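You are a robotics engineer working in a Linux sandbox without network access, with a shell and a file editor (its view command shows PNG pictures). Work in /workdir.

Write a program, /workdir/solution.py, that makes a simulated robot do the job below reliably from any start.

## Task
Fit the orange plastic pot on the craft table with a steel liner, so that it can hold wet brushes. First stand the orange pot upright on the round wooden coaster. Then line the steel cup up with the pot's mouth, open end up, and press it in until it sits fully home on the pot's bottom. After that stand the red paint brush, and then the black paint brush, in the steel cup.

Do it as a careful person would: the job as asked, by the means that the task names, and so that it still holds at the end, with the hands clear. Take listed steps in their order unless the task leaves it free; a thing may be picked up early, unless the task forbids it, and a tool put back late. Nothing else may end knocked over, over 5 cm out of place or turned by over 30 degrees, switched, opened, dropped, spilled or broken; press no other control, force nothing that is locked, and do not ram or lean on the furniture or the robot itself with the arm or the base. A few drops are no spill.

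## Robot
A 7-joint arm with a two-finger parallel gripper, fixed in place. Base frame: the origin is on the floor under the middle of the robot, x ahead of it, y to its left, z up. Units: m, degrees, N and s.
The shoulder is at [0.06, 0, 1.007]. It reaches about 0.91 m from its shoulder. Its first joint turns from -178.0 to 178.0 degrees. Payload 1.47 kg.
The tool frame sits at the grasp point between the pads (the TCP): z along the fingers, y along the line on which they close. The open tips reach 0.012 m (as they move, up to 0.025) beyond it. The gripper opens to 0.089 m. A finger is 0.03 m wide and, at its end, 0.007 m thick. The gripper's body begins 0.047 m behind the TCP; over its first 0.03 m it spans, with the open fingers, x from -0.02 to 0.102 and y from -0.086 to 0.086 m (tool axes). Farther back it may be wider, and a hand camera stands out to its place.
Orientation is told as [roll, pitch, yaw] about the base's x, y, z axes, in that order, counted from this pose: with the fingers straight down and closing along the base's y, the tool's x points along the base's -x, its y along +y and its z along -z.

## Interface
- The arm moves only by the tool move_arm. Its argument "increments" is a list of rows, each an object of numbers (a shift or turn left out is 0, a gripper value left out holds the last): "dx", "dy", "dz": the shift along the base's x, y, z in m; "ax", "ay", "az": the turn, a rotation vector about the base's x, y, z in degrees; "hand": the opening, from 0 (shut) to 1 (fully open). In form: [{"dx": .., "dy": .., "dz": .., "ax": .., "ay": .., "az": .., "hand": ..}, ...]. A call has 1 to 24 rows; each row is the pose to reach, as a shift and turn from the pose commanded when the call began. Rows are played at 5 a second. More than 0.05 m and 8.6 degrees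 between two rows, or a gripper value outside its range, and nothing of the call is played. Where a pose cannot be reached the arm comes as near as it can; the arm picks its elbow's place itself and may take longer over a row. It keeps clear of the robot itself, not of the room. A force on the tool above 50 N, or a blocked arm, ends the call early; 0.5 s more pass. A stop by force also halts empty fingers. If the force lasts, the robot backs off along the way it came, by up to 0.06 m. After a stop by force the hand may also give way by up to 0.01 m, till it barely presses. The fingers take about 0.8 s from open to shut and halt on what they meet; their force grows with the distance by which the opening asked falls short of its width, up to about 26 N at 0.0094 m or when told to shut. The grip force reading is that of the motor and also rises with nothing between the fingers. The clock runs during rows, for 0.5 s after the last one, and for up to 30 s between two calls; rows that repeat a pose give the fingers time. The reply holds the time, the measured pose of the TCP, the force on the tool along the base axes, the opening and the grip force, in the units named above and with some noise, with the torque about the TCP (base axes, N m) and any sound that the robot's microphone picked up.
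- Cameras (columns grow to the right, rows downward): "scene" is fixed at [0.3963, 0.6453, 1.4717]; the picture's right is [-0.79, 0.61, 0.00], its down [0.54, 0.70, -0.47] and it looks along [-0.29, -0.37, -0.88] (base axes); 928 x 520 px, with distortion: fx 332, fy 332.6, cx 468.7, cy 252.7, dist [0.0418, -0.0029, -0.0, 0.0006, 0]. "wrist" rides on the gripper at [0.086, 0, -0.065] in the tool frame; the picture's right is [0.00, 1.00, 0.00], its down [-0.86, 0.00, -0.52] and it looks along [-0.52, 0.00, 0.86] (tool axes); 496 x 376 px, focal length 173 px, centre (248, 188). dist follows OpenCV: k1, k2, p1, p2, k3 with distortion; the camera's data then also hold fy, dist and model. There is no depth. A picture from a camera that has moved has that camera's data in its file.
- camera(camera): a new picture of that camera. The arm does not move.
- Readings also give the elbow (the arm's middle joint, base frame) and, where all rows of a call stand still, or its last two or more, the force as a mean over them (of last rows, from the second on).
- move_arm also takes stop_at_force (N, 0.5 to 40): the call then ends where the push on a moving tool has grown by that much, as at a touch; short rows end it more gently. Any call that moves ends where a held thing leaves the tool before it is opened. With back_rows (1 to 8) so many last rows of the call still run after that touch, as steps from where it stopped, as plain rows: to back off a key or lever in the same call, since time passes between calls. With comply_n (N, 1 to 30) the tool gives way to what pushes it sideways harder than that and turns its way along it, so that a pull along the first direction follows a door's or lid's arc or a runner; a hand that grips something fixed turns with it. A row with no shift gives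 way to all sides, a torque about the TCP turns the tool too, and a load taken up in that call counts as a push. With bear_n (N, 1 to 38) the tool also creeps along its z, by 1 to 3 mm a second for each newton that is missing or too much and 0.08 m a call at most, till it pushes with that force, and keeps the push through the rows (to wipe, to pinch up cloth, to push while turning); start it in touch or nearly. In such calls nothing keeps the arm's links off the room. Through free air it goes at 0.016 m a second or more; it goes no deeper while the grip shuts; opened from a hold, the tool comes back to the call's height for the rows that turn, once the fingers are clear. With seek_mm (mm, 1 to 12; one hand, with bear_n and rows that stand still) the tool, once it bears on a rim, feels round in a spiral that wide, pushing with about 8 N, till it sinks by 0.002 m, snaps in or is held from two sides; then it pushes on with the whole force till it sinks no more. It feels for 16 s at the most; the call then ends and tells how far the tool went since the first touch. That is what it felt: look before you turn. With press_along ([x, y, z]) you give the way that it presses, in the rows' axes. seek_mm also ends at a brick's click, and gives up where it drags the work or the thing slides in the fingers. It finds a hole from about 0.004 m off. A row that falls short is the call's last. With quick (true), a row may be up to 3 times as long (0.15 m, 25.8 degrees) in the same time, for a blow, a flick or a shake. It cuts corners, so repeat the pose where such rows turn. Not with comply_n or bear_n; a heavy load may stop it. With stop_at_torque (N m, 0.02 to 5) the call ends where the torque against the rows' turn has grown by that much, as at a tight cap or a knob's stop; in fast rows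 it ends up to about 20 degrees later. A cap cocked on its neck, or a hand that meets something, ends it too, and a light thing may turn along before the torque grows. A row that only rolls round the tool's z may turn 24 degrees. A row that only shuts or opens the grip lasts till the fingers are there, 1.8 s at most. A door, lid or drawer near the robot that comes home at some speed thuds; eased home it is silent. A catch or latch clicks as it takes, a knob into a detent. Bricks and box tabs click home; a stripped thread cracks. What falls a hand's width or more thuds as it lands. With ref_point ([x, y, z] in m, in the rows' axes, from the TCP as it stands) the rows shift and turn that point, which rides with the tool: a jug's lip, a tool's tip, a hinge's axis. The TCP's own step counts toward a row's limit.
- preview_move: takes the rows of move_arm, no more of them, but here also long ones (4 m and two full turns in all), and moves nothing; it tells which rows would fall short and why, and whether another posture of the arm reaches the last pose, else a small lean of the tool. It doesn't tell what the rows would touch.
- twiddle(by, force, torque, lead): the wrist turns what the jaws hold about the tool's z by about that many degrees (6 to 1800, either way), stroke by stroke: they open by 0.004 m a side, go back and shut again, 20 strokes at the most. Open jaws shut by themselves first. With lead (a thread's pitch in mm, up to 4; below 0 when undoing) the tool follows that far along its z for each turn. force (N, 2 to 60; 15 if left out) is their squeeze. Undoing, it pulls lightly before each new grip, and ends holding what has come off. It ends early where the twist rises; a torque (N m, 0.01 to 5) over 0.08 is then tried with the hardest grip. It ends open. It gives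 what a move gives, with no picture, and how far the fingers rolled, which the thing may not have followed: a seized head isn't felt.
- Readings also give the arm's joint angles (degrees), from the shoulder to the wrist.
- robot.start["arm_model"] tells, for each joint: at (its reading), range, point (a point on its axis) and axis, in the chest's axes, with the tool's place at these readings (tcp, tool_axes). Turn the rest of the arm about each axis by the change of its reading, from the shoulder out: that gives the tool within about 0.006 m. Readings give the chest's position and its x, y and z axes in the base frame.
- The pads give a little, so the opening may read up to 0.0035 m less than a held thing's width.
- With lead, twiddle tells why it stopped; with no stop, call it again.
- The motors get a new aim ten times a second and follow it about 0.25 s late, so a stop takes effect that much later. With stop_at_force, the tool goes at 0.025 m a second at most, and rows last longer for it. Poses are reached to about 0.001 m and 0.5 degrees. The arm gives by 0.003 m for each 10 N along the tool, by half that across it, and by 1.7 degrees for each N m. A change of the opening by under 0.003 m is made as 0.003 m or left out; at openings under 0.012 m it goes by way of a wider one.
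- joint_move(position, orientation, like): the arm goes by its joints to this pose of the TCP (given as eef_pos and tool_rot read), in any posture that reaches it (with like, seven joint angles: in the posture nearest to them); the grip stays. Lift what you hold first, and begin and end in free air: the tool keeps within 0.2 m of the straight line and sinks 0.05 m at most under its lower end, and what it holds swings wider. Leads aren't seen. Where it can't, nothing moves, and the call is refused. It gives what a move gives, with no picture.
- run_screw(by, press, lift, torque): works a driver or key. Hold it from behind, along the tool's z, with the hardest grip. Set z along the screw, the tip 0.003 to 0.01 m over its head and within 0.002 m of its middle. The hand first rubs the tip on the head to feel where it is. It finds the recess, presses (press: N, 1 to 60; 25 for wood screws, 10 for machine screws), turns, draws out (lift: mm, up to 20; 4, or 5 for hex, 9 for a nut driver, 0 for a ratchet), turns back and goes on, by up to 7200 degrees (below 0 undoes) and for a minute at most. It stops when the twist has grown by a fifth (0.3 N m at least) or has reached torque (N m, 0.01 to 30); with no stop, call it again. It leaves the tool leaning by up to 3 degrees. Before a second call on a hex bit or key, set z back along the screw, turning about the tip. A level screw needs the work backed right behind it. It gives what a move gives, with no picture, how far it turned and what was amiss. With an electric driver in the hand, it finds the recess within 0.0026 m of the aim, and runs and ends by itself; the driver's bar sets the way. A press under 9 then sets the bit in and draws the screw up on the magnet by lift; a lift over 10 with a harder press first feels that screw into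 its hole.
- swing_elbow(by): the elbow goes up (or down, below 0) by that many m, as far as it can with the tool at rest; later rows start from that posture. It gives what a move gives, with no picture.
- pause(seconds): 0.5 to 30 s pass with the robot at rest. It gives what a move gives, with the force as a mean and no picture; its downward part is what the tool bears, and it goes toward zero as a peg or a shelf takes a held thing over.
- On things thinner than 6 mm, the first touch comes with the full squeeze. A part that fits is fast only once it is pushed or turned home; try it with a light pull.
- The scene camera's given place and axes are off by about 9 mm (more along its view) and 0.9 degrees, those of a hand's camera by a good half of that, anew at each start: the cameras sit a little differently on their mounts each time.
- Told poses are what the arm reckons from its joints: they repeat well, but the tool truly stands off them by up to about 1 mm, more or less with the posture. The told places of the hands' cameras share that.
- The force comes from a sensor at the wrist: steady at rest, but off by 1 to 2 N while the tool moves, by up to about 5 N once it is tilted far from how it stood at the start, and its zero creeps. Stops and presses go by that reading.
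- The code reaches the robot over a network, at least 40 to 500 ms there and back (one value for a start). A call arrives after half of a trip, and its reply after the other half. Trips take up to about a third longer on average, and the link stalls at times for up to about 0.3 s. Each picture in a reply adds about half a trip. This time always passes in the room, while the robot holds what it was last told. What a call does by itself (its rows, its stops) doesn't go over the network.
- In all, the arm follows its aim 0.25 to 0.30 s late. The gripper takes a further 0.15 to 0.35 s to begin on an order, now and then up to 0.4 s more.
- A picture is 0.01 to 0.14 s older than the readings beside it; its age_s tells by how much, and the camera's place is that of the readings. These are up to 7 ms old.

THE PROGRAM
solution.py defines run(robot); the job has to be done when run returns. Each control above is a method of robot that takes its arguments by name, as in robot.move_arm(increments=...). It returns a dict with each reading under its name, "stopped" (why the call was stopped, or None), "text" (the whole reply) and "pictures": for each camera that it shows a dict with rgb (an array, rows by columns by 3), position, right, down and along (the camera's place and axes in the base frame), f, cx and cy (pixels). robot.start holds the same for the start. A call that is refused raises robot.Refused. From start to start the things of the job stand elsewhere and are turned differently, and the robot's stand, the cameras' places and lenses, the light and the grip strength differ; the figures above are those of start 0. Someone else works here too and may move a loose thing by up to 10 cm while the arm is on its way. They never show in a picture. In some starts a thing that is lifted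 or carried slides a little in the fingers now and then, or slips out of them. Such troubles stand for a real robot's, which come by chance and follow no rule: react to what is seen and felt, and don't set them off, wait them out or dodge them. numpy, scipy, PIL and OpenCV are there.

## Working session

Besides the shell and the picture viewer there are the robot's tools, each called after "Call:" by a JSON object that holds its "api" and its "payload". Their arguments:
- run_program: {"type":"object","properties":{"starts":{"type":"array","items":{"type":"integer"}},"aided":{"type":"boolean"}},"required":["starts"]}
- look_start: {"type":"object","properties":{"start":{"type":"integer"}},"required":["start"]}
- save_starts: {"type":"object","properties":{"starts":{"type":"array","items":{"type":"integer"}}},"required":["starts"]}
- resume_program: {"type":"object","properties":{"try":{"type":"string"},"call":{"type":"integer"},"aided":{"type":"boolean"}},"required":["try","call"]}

Start 0 reads:
clock: 0.0
eef_pos: [0.0356, 0.4981, 1.1257]
tool_rot: [0.1, 0.1, -0.2]
force: [0.0, 0.0, 0.0]
ft_torque: [0.0, 0.0, 0.0]
finger_gap: 0.0888
grip_force: 0.1
joint angles: [90.9, 5.5, 2.0, 84.3, -0.1, 90.1, -86.9]
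elbow: [0.0571, 0.08, 1.2941]
chest position: [0.0002, 0.0, 1.0071]
chest axes: [[1.0, 0.0, 0.0], [0.0, 1.0, 0.0], [0.0, 0.0, 1.0]]
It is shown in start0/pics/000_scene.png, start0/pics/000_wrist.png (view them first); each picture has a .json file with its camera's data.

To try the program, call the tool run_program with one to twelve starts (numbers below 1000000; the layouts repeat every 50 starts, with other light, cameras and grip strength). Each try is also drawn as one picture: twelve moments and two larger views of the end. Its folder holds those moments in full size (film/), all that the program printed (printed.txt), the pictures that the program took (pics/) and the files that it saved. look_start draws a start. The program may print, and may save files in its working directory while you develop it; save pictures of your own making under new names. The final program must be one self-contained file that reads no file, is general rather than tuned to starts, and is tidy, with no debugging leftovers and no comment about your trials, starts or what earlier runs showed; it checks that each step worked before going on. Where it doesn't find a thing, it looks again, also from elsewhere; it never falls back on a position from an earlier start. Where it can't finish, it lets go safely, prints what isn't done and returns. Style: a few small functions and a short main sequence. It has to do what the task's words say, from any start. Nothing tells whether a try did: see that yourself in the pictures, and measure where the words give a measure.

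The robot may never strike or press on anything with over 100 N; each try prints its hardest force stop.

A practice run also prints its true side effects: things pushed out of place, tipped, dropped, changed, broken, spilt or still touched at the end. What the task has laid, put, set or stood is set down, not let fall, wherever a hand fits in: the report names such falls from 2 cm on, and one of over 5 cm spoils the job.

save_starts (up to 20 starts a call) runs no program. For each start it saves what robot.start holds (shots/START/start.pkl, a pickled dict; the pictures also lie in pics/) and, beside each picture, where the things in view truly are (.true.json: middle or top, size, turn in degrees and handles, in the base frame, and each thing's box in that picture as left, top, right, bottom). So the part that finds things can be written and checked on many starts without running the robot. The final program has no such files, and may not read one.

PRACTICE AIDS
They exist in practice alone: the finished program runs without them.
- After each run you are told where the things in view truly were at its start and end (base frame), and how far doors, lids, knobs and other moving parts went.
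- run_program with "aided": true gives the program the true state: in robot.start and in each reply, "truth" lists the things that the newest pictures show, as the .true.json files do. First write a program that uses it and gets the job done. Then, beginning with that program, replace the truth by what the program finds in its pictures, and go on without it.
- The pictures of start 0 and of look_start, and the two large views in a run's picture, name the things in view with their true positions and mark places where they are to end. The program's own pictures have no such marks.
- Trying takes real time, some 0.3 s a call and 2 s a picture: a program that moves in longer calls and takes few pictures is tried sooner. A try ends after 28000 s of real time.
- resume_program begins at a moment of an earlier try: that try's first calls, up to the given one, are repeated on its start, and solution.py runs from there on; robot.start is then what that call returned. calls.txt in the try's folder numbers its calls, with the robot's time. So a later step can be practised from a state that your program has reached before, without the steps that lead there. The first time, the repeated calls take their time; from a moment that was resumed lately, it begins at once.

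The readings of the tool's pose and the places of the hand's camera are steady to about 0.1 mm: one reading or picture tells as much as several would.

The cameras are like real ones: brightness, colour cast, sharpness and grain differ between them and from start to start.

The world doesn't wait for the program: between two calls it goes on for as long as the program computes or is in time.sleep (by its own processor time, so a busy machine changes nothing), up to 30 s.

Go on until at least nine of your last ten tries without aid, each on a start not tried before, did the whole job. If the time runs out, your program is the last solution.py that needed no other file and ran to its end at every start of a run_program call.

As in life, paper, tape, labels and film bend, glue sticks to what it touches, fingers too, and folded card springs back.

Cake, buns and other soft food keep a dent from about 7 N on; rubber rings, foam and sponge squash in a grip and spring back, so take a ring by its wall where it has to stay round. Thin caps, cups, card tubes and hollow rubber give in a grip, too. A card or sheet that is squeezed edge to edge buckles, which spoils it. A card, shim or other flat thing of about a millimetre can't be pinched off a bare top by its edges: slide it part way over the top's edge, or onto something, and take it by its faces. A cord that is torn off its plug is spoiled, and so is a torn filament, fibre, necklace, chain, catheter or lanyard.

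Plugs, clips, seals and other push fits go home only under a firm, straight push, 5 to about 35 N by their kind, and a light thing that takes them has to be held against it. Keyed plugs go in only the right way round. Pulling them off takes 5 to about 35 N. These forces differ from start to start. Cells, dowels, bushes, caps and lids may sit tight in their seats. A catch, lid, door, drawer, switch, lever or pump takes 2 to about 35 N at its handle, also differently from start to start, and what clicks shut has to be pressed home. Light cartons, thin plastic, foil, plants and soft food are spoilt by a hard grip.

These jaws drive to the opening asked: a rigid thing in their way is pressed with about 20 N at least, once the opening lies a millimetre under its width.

```bash
cd /workdir; ls -laR . | head -50; cat start0/pics/*.json; nproc; python3 -c "import cv2,scipy,numpy;print(cv2.__version__,scipy.__version__,numpy.__version__)"
```

```text
.:
total 16
drwxr-xr-x  4 agent agent 4096 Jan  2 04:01 .
drwxr-xr-x 22 root  root  4096 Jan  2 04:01 ..
drwxr-xr-x  2 agent agent 4096 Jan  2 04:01 pics
drwxr-xr-x  3 agent agent 4096 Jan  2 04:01 start0

./pics:
total 8
drwxr-xr-x 2 agent agent 4096 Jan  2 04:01 .
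drwxr-xr-x 4 agent agent 4096 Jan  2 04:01 ..

./start0:
total 12
drwxr-xr-x 3 agent agent 4096 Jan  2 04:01 .
drwxr-xr-x 4 agent agent 4096 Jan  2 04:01 ..
drwxr-xr-x 2 agent agent 4096 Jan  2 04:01 pics

./start0/pics:
total 1020
drwxr-xr-x 2 agent agent   4096 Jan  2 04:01 .
drwxr-xr-x 3 agent agent   4096 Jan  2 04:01 ..
-rw-r--r-- 1 agent agent    274 Jan  1  1970 000_scene.json
-rw-r--r-- 1 agent agent 743729 Jan  1  1970 000_scene.png
-rw-r--r-- 1 agent agent    195 Jan  1  1970 000_wrist.json
-rw-r--r-- 1 agent agent 282392 Jan  1  1970 000_wrist.png
{"position": [0.3963, 0.6453, 1.4717], "right": [-0.7891, 0.6142, 0.0], "down": [0.5427, 0.6973, -0.4682], "along": [-0.2876, -0.3695, -0.8836], "f": 332.0, "cx": 468.7, "cy": 252.7, "fy": 332.6, "dist": [0.0418, -0.0029, -0.0, 0.0006, 0], "model": "radial", "age_s": 0.024}{"position": [-0.0504, 0.4995, 1.1905], "right": [0.004, 1.0, 0.0025], "down": [0.8567, -0.0048, 0.5158], "along": [0.5159, 0.0001, -0.8567], "f": 173.0, "cx": 248.0, "cy": 188.0, "age_s": 0.051}2
4.12.0 1.16.1 2.3.5
```

View /workdir/start0/pics/000_scene.png

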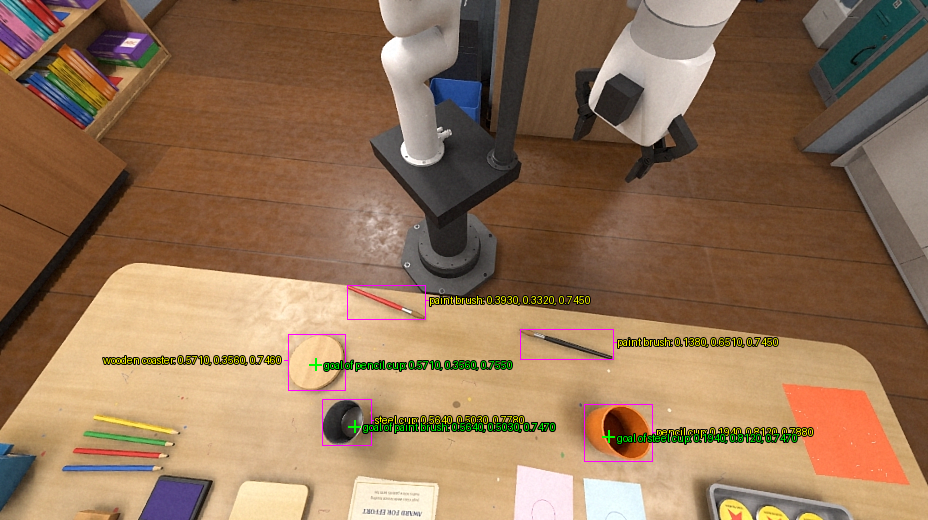

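View /workdir/start0/pics/000_wrist.png

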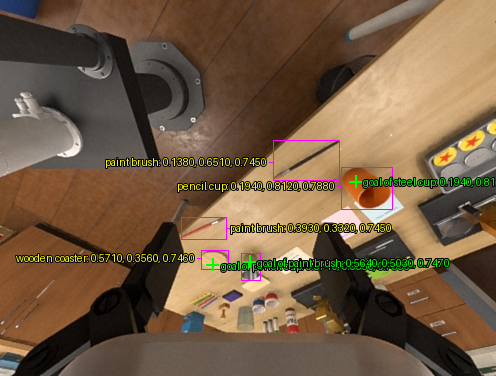

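Call:
{"api": "save_starts", "payload": {"starts": [0,1,2,3,4,5,6,7,8,9,10,11,12,13,14,15,16,17,18,19]}}

```text
shots/0: start.pkl, pics/000_scene.true.json, pics/000_wrist.true.json
shots/1: start.pkl, pics/000_scene.true.json, pics/000_wrist.true.json
shots/2: start.pkl, pics/000_scene.true.json, pics/000_wrist.true.json
shots/3: start.pkl, pics/000_scene.true.json, pics/000_wrist.true.json
shots/4: start.pkl, pics/000_scene.true.json, pics/000_wrist.true.json
shots/5: start.pkl, pics/000_scene.true.json, pics/000_wrist.true.json
shots/6: start.pkl, pics/000_scene.true.json, pics/000_wrist.true.json
shots/7: start.pkl, pics/000_scene.true.json, pics/000_wrist.true.json
shots/8: start.pkl, pics/000_scene.true.json, pics/000_wrist.true.json
shots/9: start.pkl, pics/000_scene.true.json, pics/000_wrist.true.json
shots/10: start.pkl, pics/000_scene.true.json, pics/000_wrist.true.json
shots/11: start.pkl, pics/000_scene.true.json, pics/000_wrist.true.json
shots/12: start.pkl, pics/000_scene.true.json, pics/000_wrist.true.json
shots/13: start.pkl, pics/000_scene.true.json, pics/000_wrist.true.json
shots/14: start.pkl, pics/000_scene.true.json, pics/000_wrist.true.json
shots/15: start.pkl, pics/000_scene.true.json, pics/000_wrist.true.json
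shots/16: start.pkl, pics/000_scene.true.json, pics/000_wrist.true.json
shots/17: start.pkl, pics/000_scene.true.json, pics/000_wrist.true.json
shots/18: start.pkl, pics/000_scene.true.json, pics/000_wrist.true.json
shots/19: start.pkl, pics/000_scene.true.json, pics/000_wrist.true.json
```

```bash
cd /workdir; ls shots/0 shots/0/pics; cat shots/0/pics/000_scene.true.json; echo; python3 -c "
import pickle
s=pickle.load(open('shots/0/start.pkl','rb'))
for k,v in s.items():
    if k=='pictures':
        for c,p in v.items(): print(c,{a:(b if a!='rgb' else b.shape) for a,b in p.items()})
    else: print(k,repr(v))
"
```

```text
shots/0:
pics
start.pkl

shots/0/pics:
000_scene.json
000_scene.png
000_scene.true.json
000_wrist.json
000_wrist.png
000_wrist.true.json
{"time_s": 0.0, "things": [{"name": "pencil cup", "centre": [0.194, 0.812, 0.788], "size": [0.08, 0.078, 0.095], "yaw": -16.0, "tilt": 0, "foot_top_z": [0.74, 0.835], "box": [584, 404, 652, 461]}, {"name": "wooden coaster", "centre": [0.571, 0.356, 0.746], "size": [0.11, 0.11, 0.012], "yaw": -137.0, "tilt": 0, "foot_top_z": [0.74, 0.752], "box": [288, 334, 345, 390]}, {"name": "steel cup", "centre": [0.564, 0.503, 0.778], "size": [0.07, 0.068, 0.075], "yaw": -50.0, "tilt": 0, "foot_top_z": [0.74, 0.815], "box": [322, 399, 371, 445]}, {"name": "paint brush", "centre": [0.393, 0.332, 0.745], "size": [0.2, 0.013, 0.011], "yaw": 120.0, "tilt": 0, "foot_top_z": [0.74, 0.751], "box": [347, 285, 425, 319]}, {"name": "paint brush", "centre": [0.138, 0.651, 0.745], "size": [0.2, 0.013, 0.011], "yaw": -55.0, "tilt": 0, "foot_top_z": [0.74, 0.751], "box": [520, 329, 613, 359]}]}
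stopped None
text 'clock: 0.0\neef_pos: [0.0356, 0.4981, 1.1257]\ntool_rot: [0.1, 0.1, -0.2]\nforce: [0.0, 0.0, 0.0]\nft_torque: [0.0, 0.0, 0.0]\nfinger_gap: 0.0888\ngrip_force: 0.1\njoint angles: [90.9, 5.5, 2.0, 84.3, -0.1, 90.1, -86.9]\nelbow: [0.0571, 0.08, 1.2941]\nchest position: [0.0002, 0.0, 1.0071]\nchest axes: [[1.0, 0.0, 0.0], [0.0, 1.0, 0.0], [0.0, 0.0, 1.0]]'
clock 0.0
eef_pos [0.0356, 0.4981, 1.1257]
tool_rot [0.1, 0.1, -0.2]
force [0.0, 0.0, 0.0]
ft_torque [0.0, 0.0, 0.0]
finger_gap 0.0888
grip_force 0.1
joint angles [90.9, 5.5, 2.0, 84.3, -0.1, 90.1, -86.9]
elbow [0.0571, 0.08, 1.2941]
chest position [0.0002, 0.0, 1.0071]
chest axes [[1.0, 0.0, 0.0], [0.0, 1.0, 0.0], [0.0, 0.0, 1.0]]
scene {'position': array([0.3963, 0.6453, 1.4717]), 'right': array([-0.7891,  0.6142,  0.    ]), 'down': array([ 0.5427,  0.6973, -0.4682]), 'along': array([-0.2876, -0.3695, -0.8836]), 'f': 332.0, 'cx': 468.7, 'cy': 252.7, 'fy': 332.6, 'dist': array([ 0.0418, -0.0029, -0.    ,  0.0006,  0.    ]), 'model': 'radial', 'age_s': 0.024, 'rgb': (520, 928, 3)}
wrist {'position': array([-0.0504,  0.4995,  1.1905]), 'right': array([0.004 , 1.    , 0.0025]), 'down': array([ 0.8567, -0.0048,  0.5158]), 'along': array([ 5.159e-01,  1.000e-04, -8.567e-01]), 'f': 173.0, 'cx': 248.0, 'cy': 188.0, 'age_s': 0.051, 'rgb': (376, 496, 3)}
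arm_model {'at': [90.92, 5.49, 1.99, 84.3, -0.1, 90.12, -86.91], 'range': [[-175.0, 175.0], [-116.0, 118.0], [-175.0, 175.0], [-3.0, 181.0], [-175.0, 175.0], [-95.0, 178.0], [-175.0, 175.0]], 'point': [[0.06, 0.0, 0.0], [0.06, 0.0, 0.0], [0.0595, 0.028, 0.2917], [0.0569, 0.0802, 0.2866], [0.0398, 0.422, 0.3654], [0.0398, 0.422, 0.3654], [0.0358, 0.4981, 0.2685]], 'axis': [[0.0, 0.0, 1.0], [-0.9999, -0.0161, 0.0], [-0.0015, 0.0957, 0.9954], [-0.9987, -0.0507, 0.0033], [-0.0507, 0.9987, 0.0036], [-0.9987, -0.0507, 0.0016], [-0.0017, 0.0015, -1.0]], 'slides': [False, False, False, False, False, False, False], 'tcp': [0.0355, 0.4983, 0.1187], 'tool_axes': [[-1.0, 0.0032, 0.0017], [0.0032, 1.0, 0.0015], [-0.0017, 0.0015, -1.0]]}
```

Call:
{"api": "save_starts", "payload": {"starts": [20,21,22,23,24,25,26,27,28,29]}}

```text
shots/20: start.pkl, pics/000_scene.true.json, pics/000_wrist.true.json
shots/21: start.pkl, pics/000_scene.true.json, pics/000_wrist.true.json
shots/22: start.pkl, pics/000_scene.true.json, pics/000_wrist.true.json
shots/23: start.pkl, pics/000_scene.true.json, pics/000_wrist.true.json
shots/24: start.pkl, pics/000_scene.true.json, pics/000_wrist.true.json
shots/25: start.pkl, pics/000_scene.true.json, pics/000_wrist.true.json
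shots/26: start.pkl, pics/000_scene.true.json, pics/000_wrist.true.json
shots/27: start.pkl, pics/000_scene.true.json, pics/000_wrist.true.json
shots/28: start.pkl, pics/000_scene.true.json, pics/000_wrist.true.json
shots/29: start.pkl, pics/000_scene.true.json, pics/000_wrist.true.json
```

```bash
cd /workdir; python3 -c "
import pickle,json,numpy as np
for i in range(30):
    s=pickle.load(open(f'shots/{i}/start.pkl','rb'))
    t=json.load(open(f'shots/{i}/pics/000_scene.true.json'))['things']
    print(i,s['eef_pos'],s['tool_rot'],s['chest position'],s['joint angles'],s['scene']['position'],s['scene']['f'],s['scene']['rgb'].shape,s['wrist']['f'],s['wrist']['rgb'].shape, list(s['wrist'].keys())[7:])
    for x in t: print('    ',x['name'],x['centre'],x['size'],x['yaw'],x['tilt'],x['foot_top_z'],'r=%.2f'%np.hypot(x['centre'][0]-.06,x['centre'][1]))
"
cat > mont.py <<'E'
import sys,cv2,numpy as np
def mont(files,out,cols,scale=1.0):
    ims=[cv2.imread(f) if isinstance(f,str) else f for f in files]
    ims=[cv2.resize(i,None,fx=scale,fy=scale,interpolation=cv2.INTER_AREA if scale<1 else cv2.INTER_CUBIC) for i in ims]
    h=max(i.shape[0] for i in ims);w=max(i.shape[1] for i in ims)
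    rows=-(-len(ims)//cols)
    M=np.zeros((rows*h,cols*w,3),np.uint8)
    for k,i in enumerate(ims):
        M[k//cols*h:k//cols*h+i.shape[0],k%cols*w:k%cols*w+i.shape[1]]=i
    cv2.imwrite(out,M)
if __name__=='__main__':
    mont(sys.argv[4:],sys.argv[1],int(sys.argv[2]),float(sys.argv[3]))
E
python3 mont.py m1.png 2 1 $(for i in 1 2 3 4 5 6; do echo shots/$i/pics/000_scene.png; done)
```

```text
Traceback (most recent call last):
  File "<string>", line 6, in <module>
    print(i,s['eef_pos'],s['tool_rot'],s['chest position'],s['joint angles'],s['scene']['position'],s['scene']['f'],s['scene']['rgb'].shape,s['wrist']['f'],s['wrist']['rgb'].shape, list(s['wrist'].keys())[7:])
                                                                             ~^^^^^^^^^
KeyError: 'scene'
```

View /workdir/m1.png

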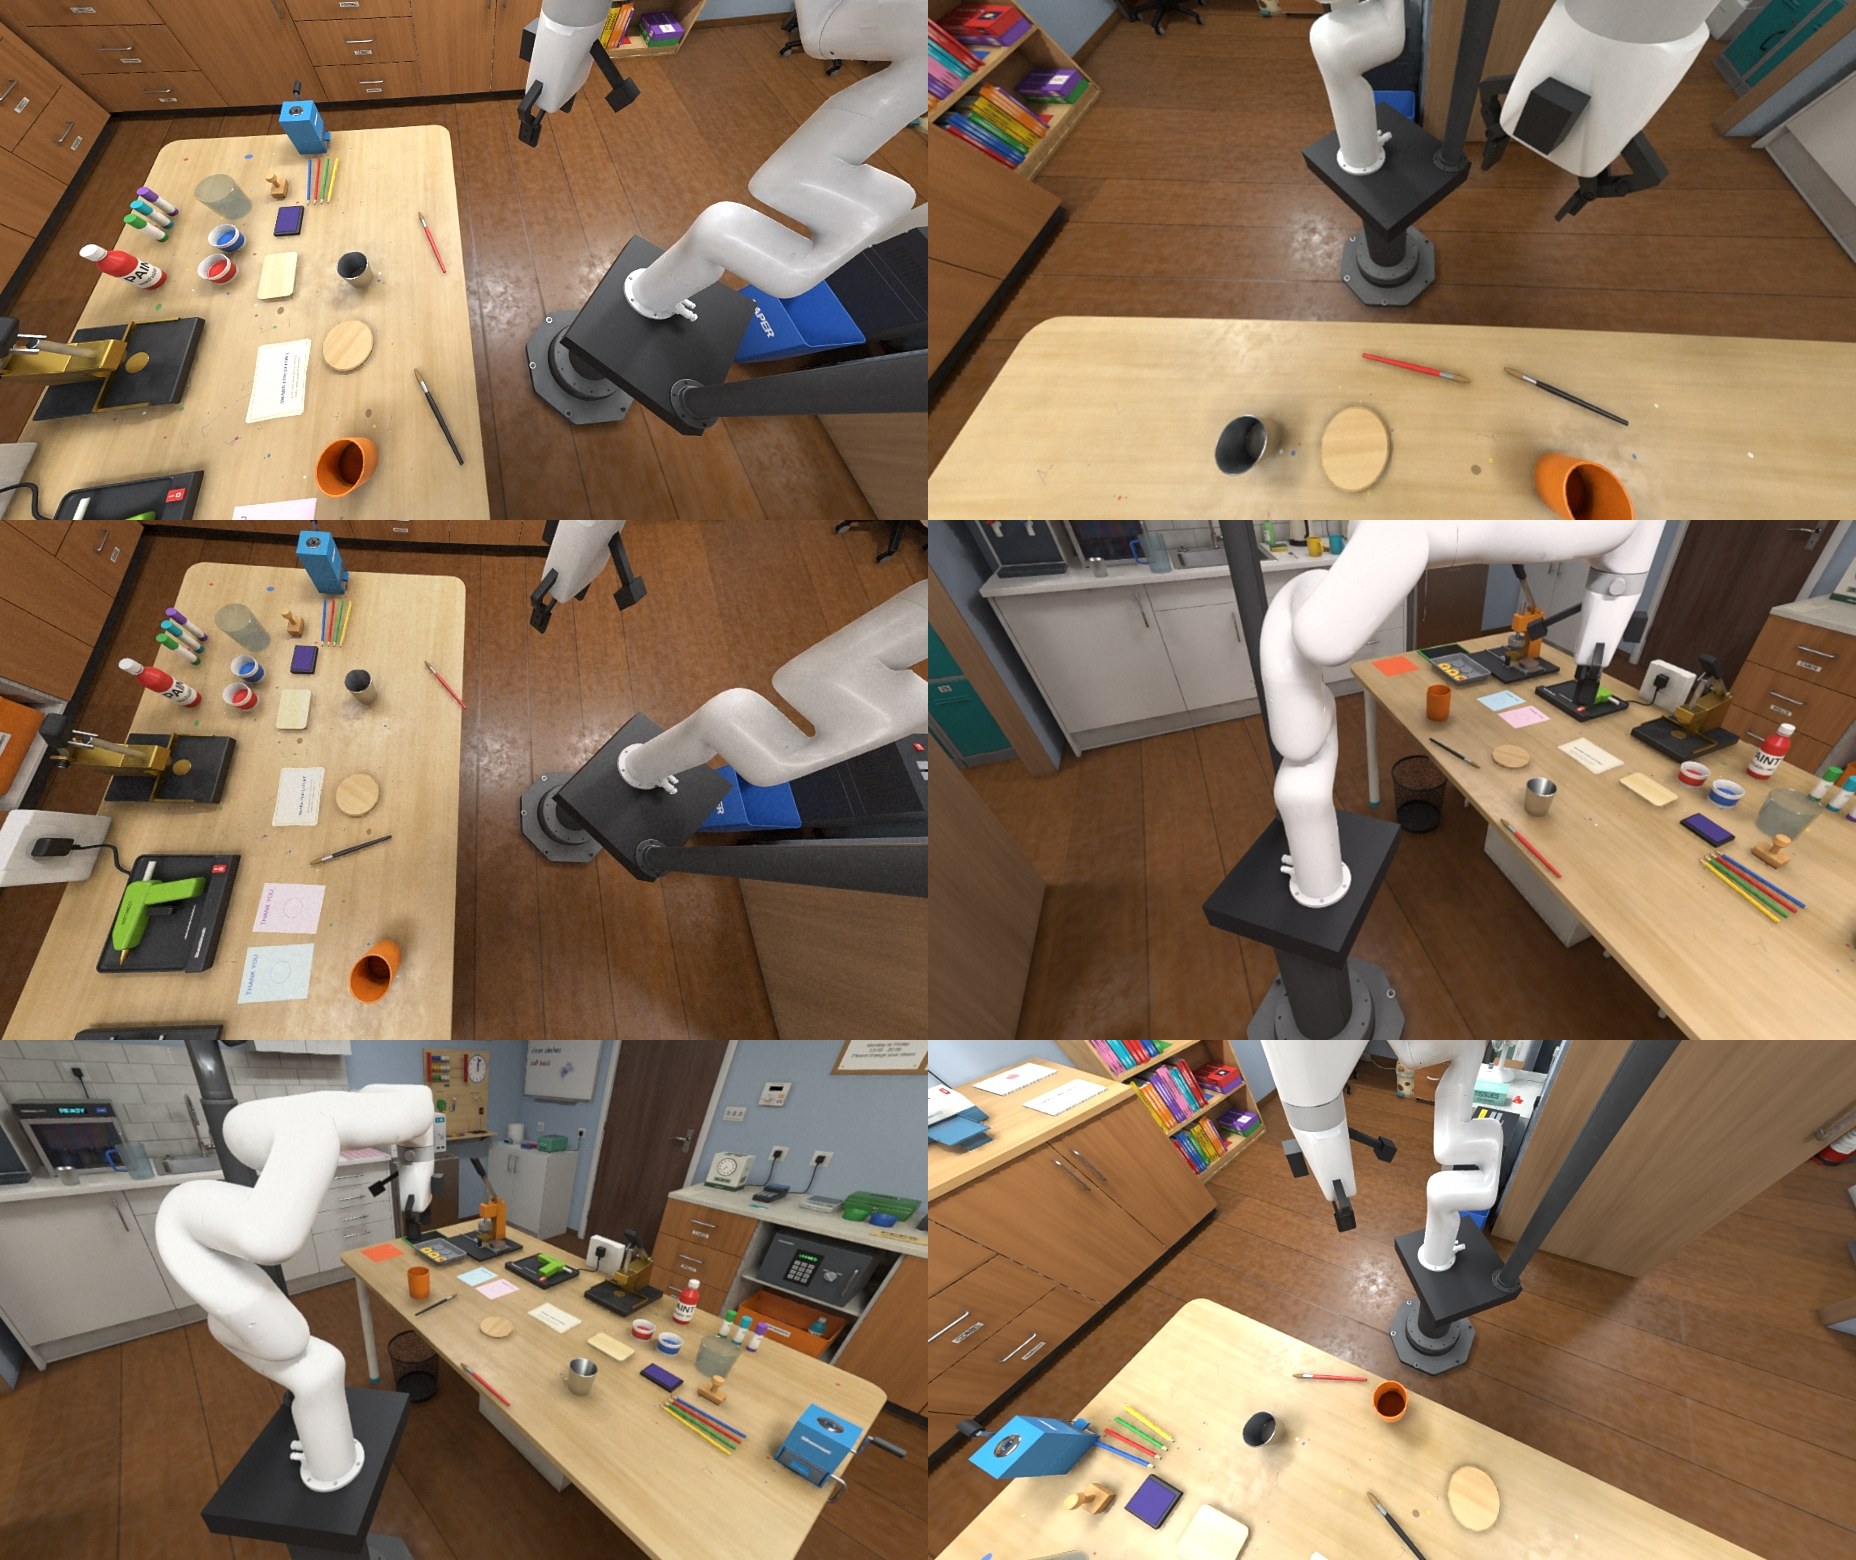

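```bash
cd /workdir; python3 -c "
import pickle,json,numpy as np
for i in range(30):
    s=pickle.load(open(f'shots/{i}/start.pkl','rb'))
    t=json.load(open(f'shots/{i}/pics/000_scene.true.json'))['things']
    P=s['pictures']
    print(i,s['eef_pos'],s['tool_rot'],s['chest position'][2],s['joint angles'][0],P['scene']['position'],P['scene']['f'],P['scene']['rgb'].shape,P['wrist']['f'],P['wrist']['rgb'].shape, list(P['wrist'].keys())[7:])
    for x in t: print('    ',x['name'][:9],x['centre'],x['size'],x['yaw'],x['tilt'],'r=%.2f'%np.hypot(x['centre'][0]-.06,x['centre'][1]))
"
python3 mont.py m1.png 3 0.7 $(for i in 7 8 9 10 11 12 13 14 15 16 17 18; do echo shots/$i/pics/000_scene.png; done)
python3 mont.py m2.png 3 0.7 $(for i in 19 20 21 22 23 24 25 26 27 28 29; do echo shots/$i/pics/000_scene.png; done)
```

```text
0 [0.0356, 0.4981, 1.1257] [0.1, 0.1, -0.2] 1.0071 90.9 [0.3963 0.6453 1.4717] 332.0 (520, 928, 3) 173.0 (376, 496, 3) ['age_s', 'rgb']
     pencil cu [0.194, 0.812, 0.788] [0.08, 0.078, 0.095] -16.0 0 r=0.82
     wooden co [0.571, 0.356, 0.746] [0.11, 0.11, 0.012] -137.0 0 r=0.62
     steel cup [0.564, 0.503, 0.778] [0.07, 0.068, 0.075] -50.0 0 r=0.71
     paint bru [0.393, 0.332, 0.745] [0.2, 0.013, 0.011] 120.0 0 r=0.47
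     paint bru [0.138, 0.651, 0.745] [0.2, 0.013, 0.011] -55.0 0 r=0.66
1 [0.3938, 0.0853, 1.124] [0.0, -0.1, -0.1] 1.0068 85.0 [0.2239 0.4952 1.4719] 323.1 (520, 928, 3) 173.0 (376, 496, 3) ['age_s', 'rgb']
     pencil cu [0.349, 0.668, 0.788] [0.08, 0.078, 0.095] 76.0 0 r=0.73
     wooden co [0.528, 0.537, 0.746] [0.11, 0.11, 0.012] 97.0 0 r=0.71
     steel cup [0.628, 0.41, 0.778] [0.07, 0.068, 0.075] 105.0 0 r=0.70
     paint bru [0.564, 0.225, 0.745] [0.2, 0.013, 0.011] -28.0 0 r=0.55
     paint bru [0.284, 0.515, 0.745] [0.2, 0.013, 0.011] -19.0 0 r=0.56
2 [0.1339, 0.4331, 1.0622] [0.0, 0.0, 0.0] 1.0071 79.7 [0.3958 0.4956 1.3118] 289.8 (520, 928, 3) 173.0 (376, 496, 3) ['age_s', 'rgb']
     pencil cu [0.276, 0.732, 0.788] [0.08, 0.078, 0.095] 113.0 0 r=0.76
     wooden co [0.477, 0.485, 0.746] [0.11, 0.11, 0.012] -38.0 0 r=0.64
     steel cup [0.58, 0.373, 0.778] [0.07, 0.068, 0.075] -111.0 0 r=0.64
     paint bru [0.325, 0.469, 0.745] [0.2, 0.013, 0.011] 124.0 0 r=0.54
     paint bru [0.17, 0.669, 0.745] [0.2, 0.013, 0.011] -67.0 0 r=0.68
3 [0.4095, 0.1053, 1.0795] [0.0, 0.0, 0.1] 1.007 80.2 [0.2224 0.4977 1.4708] 279.9 (520, 928, 3) 173.0 (376, 496, 3) ['age_s', 'rgb']
     pencil cu [0.185, 0.782, 0.788] [0.08, 0.078, 0.095] -72.0 0 r=0.79
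     wooden co [0.521, 0.598, 0.746] [0.11, 0.11, 0.012] 13.0 0 r=0.76
     steel cup [0.733, 0.402, 0.778] [0.07, 0.068, 0.075] 121.0 0 r=0.78
     paint bru [0.606, 0.216, 0.745] [0.2, 0.013, 0.011] -6.0 0 r=0.59
     paint bru [0.422, 0.692, 0.745] [0.2, 0.013, 0.011] 65.0 0 r=0.78
4 [0.4783, 0.2278, 1.1539] [0.0, 0.0, 0.0] 1.0068 19.1 [ 0.3952 -0.4862  1.4717] 438.8 (520, 928, 3) 173.0 (376, 496, 3) ['age_s', 'rgb']
     pencil cu [0.11, 0.747, 0.788] [0.08, 0.078, 0.095] 32.0 0 r=0.75
     wooden co [0.373, 0.581, 0.746] [0.11, 0.11, 0.012] -7.0 0 r=0.66
     steel cup [0.463, 0.38, 0.778] [0.07, 0.068, 0.075] 105.0 0 r=0.55
     paint bru [0.459, 0.244, 0.745] [0.2, 0.013, 0.011] 137.0 0 r=0.47
     paint bru [0.213, 0.548, 0.745] [0.2, 0.013, 0.011] -30.0 0 r=0.57
5 [0.1813, 0.3286, 1.1517] [0.0, 0.0, 0.0] 1.007 69.2 [ 0.3984 -0.4891  1.4766] 384.5 (520, 928, 3) 173.0 (376, 496, 3) ['age_s', 'rgb']
     pencil cu [0.064, 0.711, 0.788] [0.08, 0.078, 0.095] 37.0 0 r=0.71
     wooden co [0.363, 0.538, 0.746] [0.11, 0.11, 0.012] 66.0 0 r=0.62
     steel cup [0.598, 0.304, 0.778] [0.07, 0.068, 0.075] 79.0 0 r=0.62
     paint bru [0.348, 0.28, 0.745] [0.2, 0.013, 0.011] 136.0 0 r=0.40
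     paint bru [0.145, 0.644, 0.745] [0.2, 0.013, 0.011] 54.0 0 r=0.65
6 [0.3506, 0.0994, 1.1431] [0.0, 0.1, 0.0] 1.0072 69.9 [0.3975 0.4933 1.471 ] 278.3 (520, 928, 3) 173.0 (376, 496, 3) ['age_s', 'rgb']
     pencil cu [0.368, 0.387, 0.788] [0.08, 0.078, 0.095] 43.0 0 r=0.49
     wooden co [0.267, 0.619, 0.746] [0.11, 0.11, 0.012] -47.0 0 r=0.65
     steel cup [0.654, 0.336, 0.778] [0.07, 0.068, 0.075] 85.0 0 r=0.68
     paint bru [0.496, 0.264, 0.745] [0.2, 0.013, 0.011] -25.0 0 r=0.51
     paint bru [0.433, 0.619, 0.745] [0.2, 0.013, 0.011] -63.0 0 r=0.72
7 [0.4119, 0.1056, 1.0889] [0.0, 0.0, 0.1] 1.007 83.6 [0.0504 0.6437 1.4719] 322.2 (520, 928, 3) 173.0 (376, 496, 3) ['age_s', 'rgb']
     pencil cu [0.278, 0.745, 0.788] [0.08, 0.078, 0.095] -85.0 0 r=0.78
     wooden co [0.446, 0.535, 0.746] [0.11, 0.11, 0.012] -139.0 0 r=0.66
     steel cup [0.486, 0.371, 0.778] [0.07, 0.068, 0.075] 175.0 0 r=0.56
     paint bru [0.576, 0.268, 0.745] [0.2, 0.013, 0.011] -157.0 0 r=0.58
     paint bru [0.088, 0.651, 0.745] [0.2, 0.013, 0.011] 113.0 0 r=0.65
8 [0.1333, 0.5146, 1.1189] [0.0, 0.0, 0.0] 1.0071 76.3 [0.2183 0.643  1.4725] 278.3 (520, 928, 3) 173.0 (376, 496, 3) ['age_s', 'rgb']
     pencil cu [0.329, 0.647, 0.788] [0.08, 0.078, 0.095] -75.0 0 r=0.70
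     wooden co [0.512, 0.622, 0.746] [0.11, 0.11, 0.012] 20.0 0 r=0.77
     steel cup [0.494, 0.333, 0.778] [0.07, 0.068, 0.075] -44.0 0 r=0.55
     paint bru [0.679, 0.404, 0.745] [0.2, 0.013, 0.011] -170.0 0 r=0.74
     paint bru [0.139, 0.743, 0.745] [0.2, 0.013, 0.011] 43.0 0 r=0.75
9 [0.4143, 0.1863, 1.0467] [0.0, 0.0, 0.0] 1.0069 70.4 [0.0566 0.6483 1.3122] 287.2 (520, 928, 3) 173.0 (376, 496, 3) ['age_s', 'rgb']
     pencil cu [0.317, 0.692, 0.788] [0.08, 0.078, 0.095] -129.0 0 r=0.74
     wooden co [0.477, 0.635, 0.746] [0.11, 0.11, 0.012] -22.0 0 r=0.76
     steel cup [0.788, 0.323, 0.778] [0.07, 0.068, 0.075] -8.0 0 r=0.80
     paint bru [0.631, 0.437, 0.745] [0.2, 0.013, 0.011] 70.0 0 r=0.72
     paint bru [0.116, 0.748, 0.745] [0.2, 0.013, 0.011] -115.0 0 r=0.75
10 [0.352, 0.3008, 1.1542] [0.0, 0.0, 0.0] 1.007 45.0 [0.0572 0.5055 1.474 ] 278.3 (520, 928, 3) 173.0 (376, 496, 3) ['age_s', 'rgb']
     pencil cu [0.332, 0.497, 0.788] [0.08, 0.078, 0.095] 136.0 0 r=0.57
     wooden co [0.453, 0.588, 0.746] [0.11, 0.11, 0.012] 140.0 0 r=0.71
     steel cup [0.484, 0.394, 0.778] [0.07, 0.068, 0.075] 31.0 0 r=0.58
     paint bru [0.392, 0.337, 0.745] [0.2, 0.013, 0.011] 133.0 0 r=0.47
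     paint bru [0.197, 0.585, 0.745] [0.2, 0.013, 0.011] 84.0 0 r=0.60
11 [0.3198, 0.4274, 1.1429] [0.0, 0.0, 0.0] 1.0071 53.5 [0.4049 0.6474 1.4715] 332.5 (520, 928, 3) 173.0 (376, 496, 3) ['age_s', 'rgb']
     pencil cu [0.385, 0.713, 0.788] [0.08, 0.078, 0.095] 67.0 0 r=0.78
     wooden co [0.518, 0.454, 0.746] [0.11, 0.11, 0.012] -117.0 0 r=0.64
     steel cup [0.722, 0.37, 0.778] [0.07, 0.068, 0.075] 35.0 0 r=0.76
     paint bru [0.604, 0.279, 0.745] [0.2, 0.013, 0.011] 149.0 0 r=0.61
     paint bru [0.308, 0.554, 0.745] [0.2, 0.013, 0.011] -124.0 0 r=0.61
12 [0.4406, 0.2506, 1.1079] [0.0, 0.0, 0.0] 1.0071 33.2 [0.0563 0.4982 1.4721] 427.1 (520, 928, 3) 173.0 (376, 496, 3) ['age_s', 'rgb']
     pencil cu [0.271, 0.815, 0.788] [0.08, 0.078, 0.095] -99.0 0 r=0.84
     wooden co [0.549, 0.436, 0.746] [0.11, 0.11, 0.012] 144.0 0 r=0.66
     steel cup [0.576, 0.235, 0.778] [0.07, 0.068, 0.075] 55.0 0 r=0.57
     paint bru [0.434, 0.38, 0.745] [0.2, 0.013, 0.011] 136.0 0 r=0.53
     paint bru [0.21, 0.617, 0.745] [0.2, 0.013, 0.011] 160.0 0 r=0.63
13 [0.1124, 0.4851, 1.1237] [0.0, 0.0, -0.1] 1.007 83.6 [0.3997 0.4988 1.4703] 341.3 (520, 928, 3) 173.0 (376, 496, 3) ['age_s', 'rgb']
     pencil cu [0.252, 0.509, 0.788] [0.08, 0.078, 0.095] 24.0 0 r=0.54
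     wooden co [0.429, 0.573, 0.746] [0.11, 0.11, 0.012] -49.0 0 r=0.68
     steel cup [0.62, 0.204, 0.778] [0.07, 0.068, 0.075] 79.0 0 r=0.60
     paint bru [0.485, 0.32, 0.745] [0.2, 0.013, 0.011] -51.0 0 r=0.53
     paint bru [0.124, 0.611, 0.745] [0.2, 0.013, 0.011] -17.0 0 r=0.61
14 [0.0163, 0.4624, 1.1554] [0.0, 0.0, 0.0] 1.0069 95.3 [0.3944 0.6469 1.472 ] 314.3 (520, 928, 3) 173.0 (376, 496, 3) ['age_s', 'rgb']
     pencil cu [0.33, 0.663, 0.788] [0.08, 0.078, 0.095] -26.0 0 r=0.72
     wooden co [0.382, 0.464, 0.746] [0.11, 0.11, 0.012] 18.0 0 r=0.56
     steel cup [0.482, 0.563, 0.778] [0.07, 0.068, 0.075] 134.0 0 r=0.70
     paint bru [0.597, 0.288, 0.745] [0.2, 0.013, 0.011] 41.0 0 r=0.61
     paint bru [0.156, 0.723, 0.745] [0.2, 0.013, 0.011] 70.0 0 r=0.73
15 [-0.0273, 0.3715, 1.116] [-0.1, -0.1, 0.1] 1.0069 103.0 [0.2181 0.6467 1.4709] 292.0 (520, 928, 3) 173.0 (376, 496, 3) ['age_s', 'rgb']
     pencil cu [0.321, 0.709, 0.788] [0.08, 0.078, 0.095] -144.0 0 r=0.76
     wooden co [0.455, 0.565, 0.746] [0.11, 0.11, 0.012] -57.0 0 r=0.69
     steel cup [0.708, 0.387, 0.778] [0.07, 0.068, 0.075] -32.0 0 r=0.75
     paint bru [0.562, 0.282, 0.745] [0.2, 0.013, 0.011] -46.0 0 r=0.58
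     paint bru [0.15, 0.699, 0.745] [0.2, 0.013, 0.011] 45.0 0 r=0.70
16 [0.3739, 0.2733, 1.0756] [0.0, -0.1, 0.0] 1.0071 44.4 [0.0564 0.5002 1.472 ] 414.3 (520, 928, 3) 173.0 (376, 496, 3) ['age_s', 'rgb']
     pencil cu [0.256, 0.68, 0.788] [0.08, 0.078, 0.095] 111.0 0 r=0.71
     wooden co [0.372, 0.458, 0.746] [0.11, 0.11, 0.012] 152.0 0 r=0.55
     steel cup [0.48, 0.282, 0.778] [0.07, 0.068, 0.075] 124.0 0 r=0.51
     paint bru [0.395, 0.337, 0.745] [0.2, 0.013, 0.011] 41.0 0 r=0.48
     paint bru [0.183, 0.496, 0.745] [0.2, 0.013, 0.011] 135.0 0 r=0.51
17 [0.0968, 0.4829, 1.1335] [-0.1, 0.0, 0.0] 1.007 84.6 [0.3977 0.6456 1.4713] 378.2 (520, 928, 3) 173.0 (376, 496, 3) ['age_s', 'rgb']
     pencil cu [0.327, 0.624, 0.788] [0.08, 0.078, 0.095] -44.0 0 r=0.68
     wooden co [0.441, 0.523, 0.746] [0.11, 0.11, 0.012] 18.0 0 r=0.65
     steel cup [0.612, 0.32, 0.778] [0.07, 0.068, 0.075] -86.0 0 r=0.64
     paint bru [0.501, 0.203, 0.745] [0.2, 0.013, 0.011] -64.0 0 r=0.49
     paint bru [0.117, 0.59, 0.745] [0.2, 0.013, 0.011] 109.0 0 r=0.59
18 [0.4014, 0.2304, 1.052] [0.0, 0.0, 0.0] 1.007 48.8 [ 0.0576 -0.6398  1.4818] 342.5 (520, 928, 3) 173.0 (376, 496, 3) ['age_s', 'rgb']
     pencil cu [0.385, 0.66, 0.788] [0.08, 0.078, 0.095] 58.0 0 r=0.74
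     wooden co [0.534, 0.517, 0.746] [0.11, 0.11, 0.012] -36.0 0 r=0.70
     steel cup [0.538, 0.275, 0.778] [0.07, 0.068, 0.075] -149.0 0 r=0.55
     paint bru [0.732, 0.358, 0.745] [0.2, 0.013, 0.011] 144.0 0 r=0.76
     paint bru [0.264, 0.634, 0.745] [0.2, 0.013, 0.011] 131.0 0 r=0.67
19 [0.3777, 0.1034, 1.1114] [0.0, 0.0, 0.0] 1.0069 68.0 [ 0.2143 -0.4947  1.4729] 278.3 (520, 928, 3) 173.0 (376, 496, 3) ['age_s', 'rgb']
     pencil cu [0.32, 0.644, 0.788] [0.08, 0.078, 0.095] 145.0 0 r=0.69
     wooden co [0.412, 0.537, 0.746] [0.11, 0.11, 0.012] -139.0 0 r=0.64
     steel cup [0.541, 0.435, 0.778] [0.07, 0.068, 0.075] -22.0 0 r=0.65
     paint bru [0.583, 0.117, 0.745] [0.2, 0.013, 0.011] 6.0 0 r=0.54
     paint bru [0.168, 0.662, 0.745] [0.2, 0.013, 0.011] 77.0 0 r=0.67
20 [0.3903, 0.2488, 1.0697] [0.0, -0.1, -0.1] 1.0069 44.6 [0.0559 0.6485 1.4717] 336.4 (520, 928, 3) 173.0 (376, 496, 3) ['age_s', 'rgb']
     pencil cu [0.106, 0.703, 0.788] [0.08, 0.078, 0.095] -56.0 0 r=0.70
     wooden co [0.401, 0.578, 0.746] [0.11, 0.11, 0.012] -26.0 0 r=0.67
     steel cup [0.682, 0.438, 0.778] [0.07, 0.068, 0.075] -33.0 0 r=0.76
     paint bru [0.515, 0.34, 0.745] [0.2, 0.013, 0.011] -123.0 0 r=0.57
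     paint bru [0.306, 0.702, 0.745] [0.2, 0.013, 0.011] 32.0 0 r=0.74
21 [0.2373, 0.2672, 1.0684] [0.0, 0.0, 0.0] 1.007 56.1 [0.0571 0.6462 1.3131] 312.7 (520, 928, 3) 173.0 (376, 496, 3) ['age_s', 'rgb']
     pencil cu [0.269, 0.818, 0.788] [0.08, 0.078, 0.095] -111.0 0 r=0.84
     wooden co [0.327, 0.693, 0.746] [0.11, 0.11, 0.012] 49.0 0 r=0.74
     steel cup [0.614, 0.221, 0.778] [0.07, 0.068, 0.075] 142.0 0 r=0.60
     paint bru [0.494, 0.571, 0.745] [0.2, 0.013, 0.011] -107.0 0 r=0.72
     paint bru [0.396, 0.462, 0.745] [0.2, 0.013, 0.011] 121.0 0 r=0.57
22 [-0.0794, 0.3926, 1.1508] [-0.1, -0.1, 0.0] 1.0069 108.6 [0.0491 0.6476 1.4705] 278.3 (520, 928, 3) 173.0 (376, 496, 3) ['age_s', 'rgb']
     pencil cu [-0.01, 0.755, 0.788] [0.08, 0.078, 0.095] 1.0 0 r=0.76
     wooden co [0.363, 0.585, 0.746] [0.11, 0.11, 0.012] 166.0 0 r=0.66
     steel cup [0.551, 0.401, 0.778] [0.07, 0.068, 0.075] 47.0 0 r=0.63
     paint bru [0.398, 0.326, 0.745] [0.2, 0.013, 0.011] -105.0 0 r=0.47
     paint bru [0.245, 0.609, 0.745] [0.2, 0.013, 0.011] -132.0 0 r=0.64
23 [0.3794, 0.2368, 1.0854] [0.0, 0.0, 0.0] 1.007 46.9 [0.2226 0.6448 1.4717] 375.2 (520, 928, 3) 173.0 (376, 496, 3) ['age_s', 'rgb']
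     pencil cu [0.371, 0.696, 0.788] [0.08, 0.078, 0.095] -159.0 0 r=0.76
     wooden co [0.549, 0.588, 0.746] [0.11, 0.11, 0.012] -26.0 0 r=0.76
     steel cup [0.448, 0.384, 0.778] [0.07, 0.068, 0.075] 2.0 0 r=0.55
     paint bru [0.621, 0.297, 0.745] [0.2, 0.013, 0.011] 16.0 0 r=0.63
     paint bru [0.209, 0.609, 0.745] [0.2, 0.013, 0.011] 138.0 0 r=0.63
24 [0.3818, 0.0871, 1.1549] [0.0, 0.0, 0.0] 1.0071 80.9 [ 0.2165 -0.6382  1.3197] 353.6 (520, 928, 3) 173.0 (376, 496, 3) ['age_s', 'rgb']
     pencil cu [0.125, 0.685, 0.788] [0.08, 0.078, 0.095] 128.0 0 r=0.69
     wooden co [0.335, 0.564, 0.746] [0.11, 0.11, 0.012] 52.0 0 r=0.63
     steel cup [0.593, 0.433, 0.778] [0.07, 0.068, 0.075] -145.0 0 r=0.69
     paint bru [0.629, 0.272, 0.745] [0.2, 0.013, 0.011] -6.0 0 r=0.63
     paint bru [0.205, 0.823, 0.745] [0.2, 0.013, 0.011] 144.0 0 r=0.84
25 [0.3229, 0.4101, 1.118] [-0.1, 0.0, 0.1] 1.0069 56.6 [0.4047 0.6464 1.4717] 278.3 (520, 928, 3) 173.0 (376, 496, 3) ['age_s', 'rgb']
     pencil cu [0.219, 0.581, 0.788] [0.08, 0.078, 0.095] -3.0 0 r=0.60
     wooden co [0.376, 0.518, 0.746] [0.11, 0.11, 0.012] -148.0 0 r=0.61
     steel cup [0.553, 0.264, 0.778] [0.07, 0.068, 0.075] -117.0 0 r=0.56
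     paint bru [0.417, 0.276, 0.745] [0.2, 0.013, 0.011] 135.0 0 r=0.45
     paint bru [0.205, 0.488, 0.745] [0.2, 0.013, 0.011] 135.0 0 r=0.51
26 [0.353, 0.1468, 1.0538] [0.1, 0.0, 0.0] 1.0069 63.4 [0.054  0.6454 1.4718] 333.3 (520, 928, 3) 173.0 (376, 496, 3) ['age_s', 'rgb']
     pencil cu [0.315, 0.509, 0.788] [0.08, 0.078, 0.095] 47.0 0 r=0.57
     wooden co [0.402, 0.695, 0.746] [0.11, 0.11, 0.012] -41.0 0 r=0.77
     steel cup [0.552, 0.456, 0.778] [0.07, 0.068, 0.075] -58.0 0 r=0.67
     paint bru [0.754, 0.305, 0.745] [0.2, 0.013, 0.011] -152.0 0 r=0.76
     paint bru [0.206, 0.747, 0.745] [0.2, 0.013, 0.011] 0.0 0 r=0.76
27 [0.3457, -0.1186, 1.1268] [-0.1, 0.1, 0.1] 1.0071 -94.4 [0.4017 0.4913 1.4739] 328.6 (520, 928, 3) 173.0 (376, 496, 3) ['age_s', 'rgb']
     pencil cu [0.582, 0.255, 0.788] [0.08, 0.078, 0.095] -149.0 0 r=0.58
     wooden co [0.762, 0.03, 0.746] [0.11, 0.11, 0.012] 156.0 0 r=0.70
     steel cup [0.557, 0.044, 0.778] [0.07, 0.068, 0.075] 91.0 0 r=0.50
     paint bru [0.692, -0.19, 0.745] [0.2, 0.013, 0.011] 19.0 0 r=0.66
     paint bru [0.737, 0.477, 0.745] [0.2, 0.013, 0.011] -35.0 0 r=0.83
28 [0.4695, 0.2162, 1.1246] [-0.1, -0.2, 0.0] 1.007 27.2 [ 0.2265 -0.4939  1.4739] 337.6 (520, 928, 3) 173.0 (376, 496, 3) ['age_s', 'rgb']
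     pencil cu [0.496, 0.559, 0.788] [0.08, 0.078, 0.095] 6.0 0 r=0.71
     wooden co [0.272, 0.486, 0.746] [0.11, 0.11, 0.012] -123.0 0 r=0.53
     steel cup [0.523, 0.34, 0.778] [0.07, 0.068, 0.075] 66.0 0 r=0.57
     paint bru [0.408, 0.305, 0.745] [0.2, 0.013, 0.011] -31.0 0 r=0.46
     paint bru [0.245, 0.689, 0.745] [0.2, 0.013, 0.011] 35.0 0 r=0.71
29 [0.1194, 0.4941, 1.092] [0.0, 0.0, 0.0] 1.0069 82.7 [ 0.4059 -0.4904  1.4771] 386.0 (520, 928, 3) 173.0 (376, 496, 3) ['age_s', 'rgb']
     pencil cu [0.259, 0.767, 0.788] [0.08, 0.078, 0.095] 173.0 0 r=0.79
     wooden co [0.414, 0.463, 0.746] [0.11, 0.11, 0.012] -32.0 0 r=0.58
     steel cup [0.535, 0.363, 0.778] [0.07, 0.068, 0.075] -76.0 0 r=0.60
     paint bru [0.622, 0.222, 0.745] [0.2, 0.013, 0.011] -2.0 0 r=0.60
     paint bru [0.198, 0.573, 0.745] [0.2, 0.013, 0.011] 126.0 0 r=0.59
```

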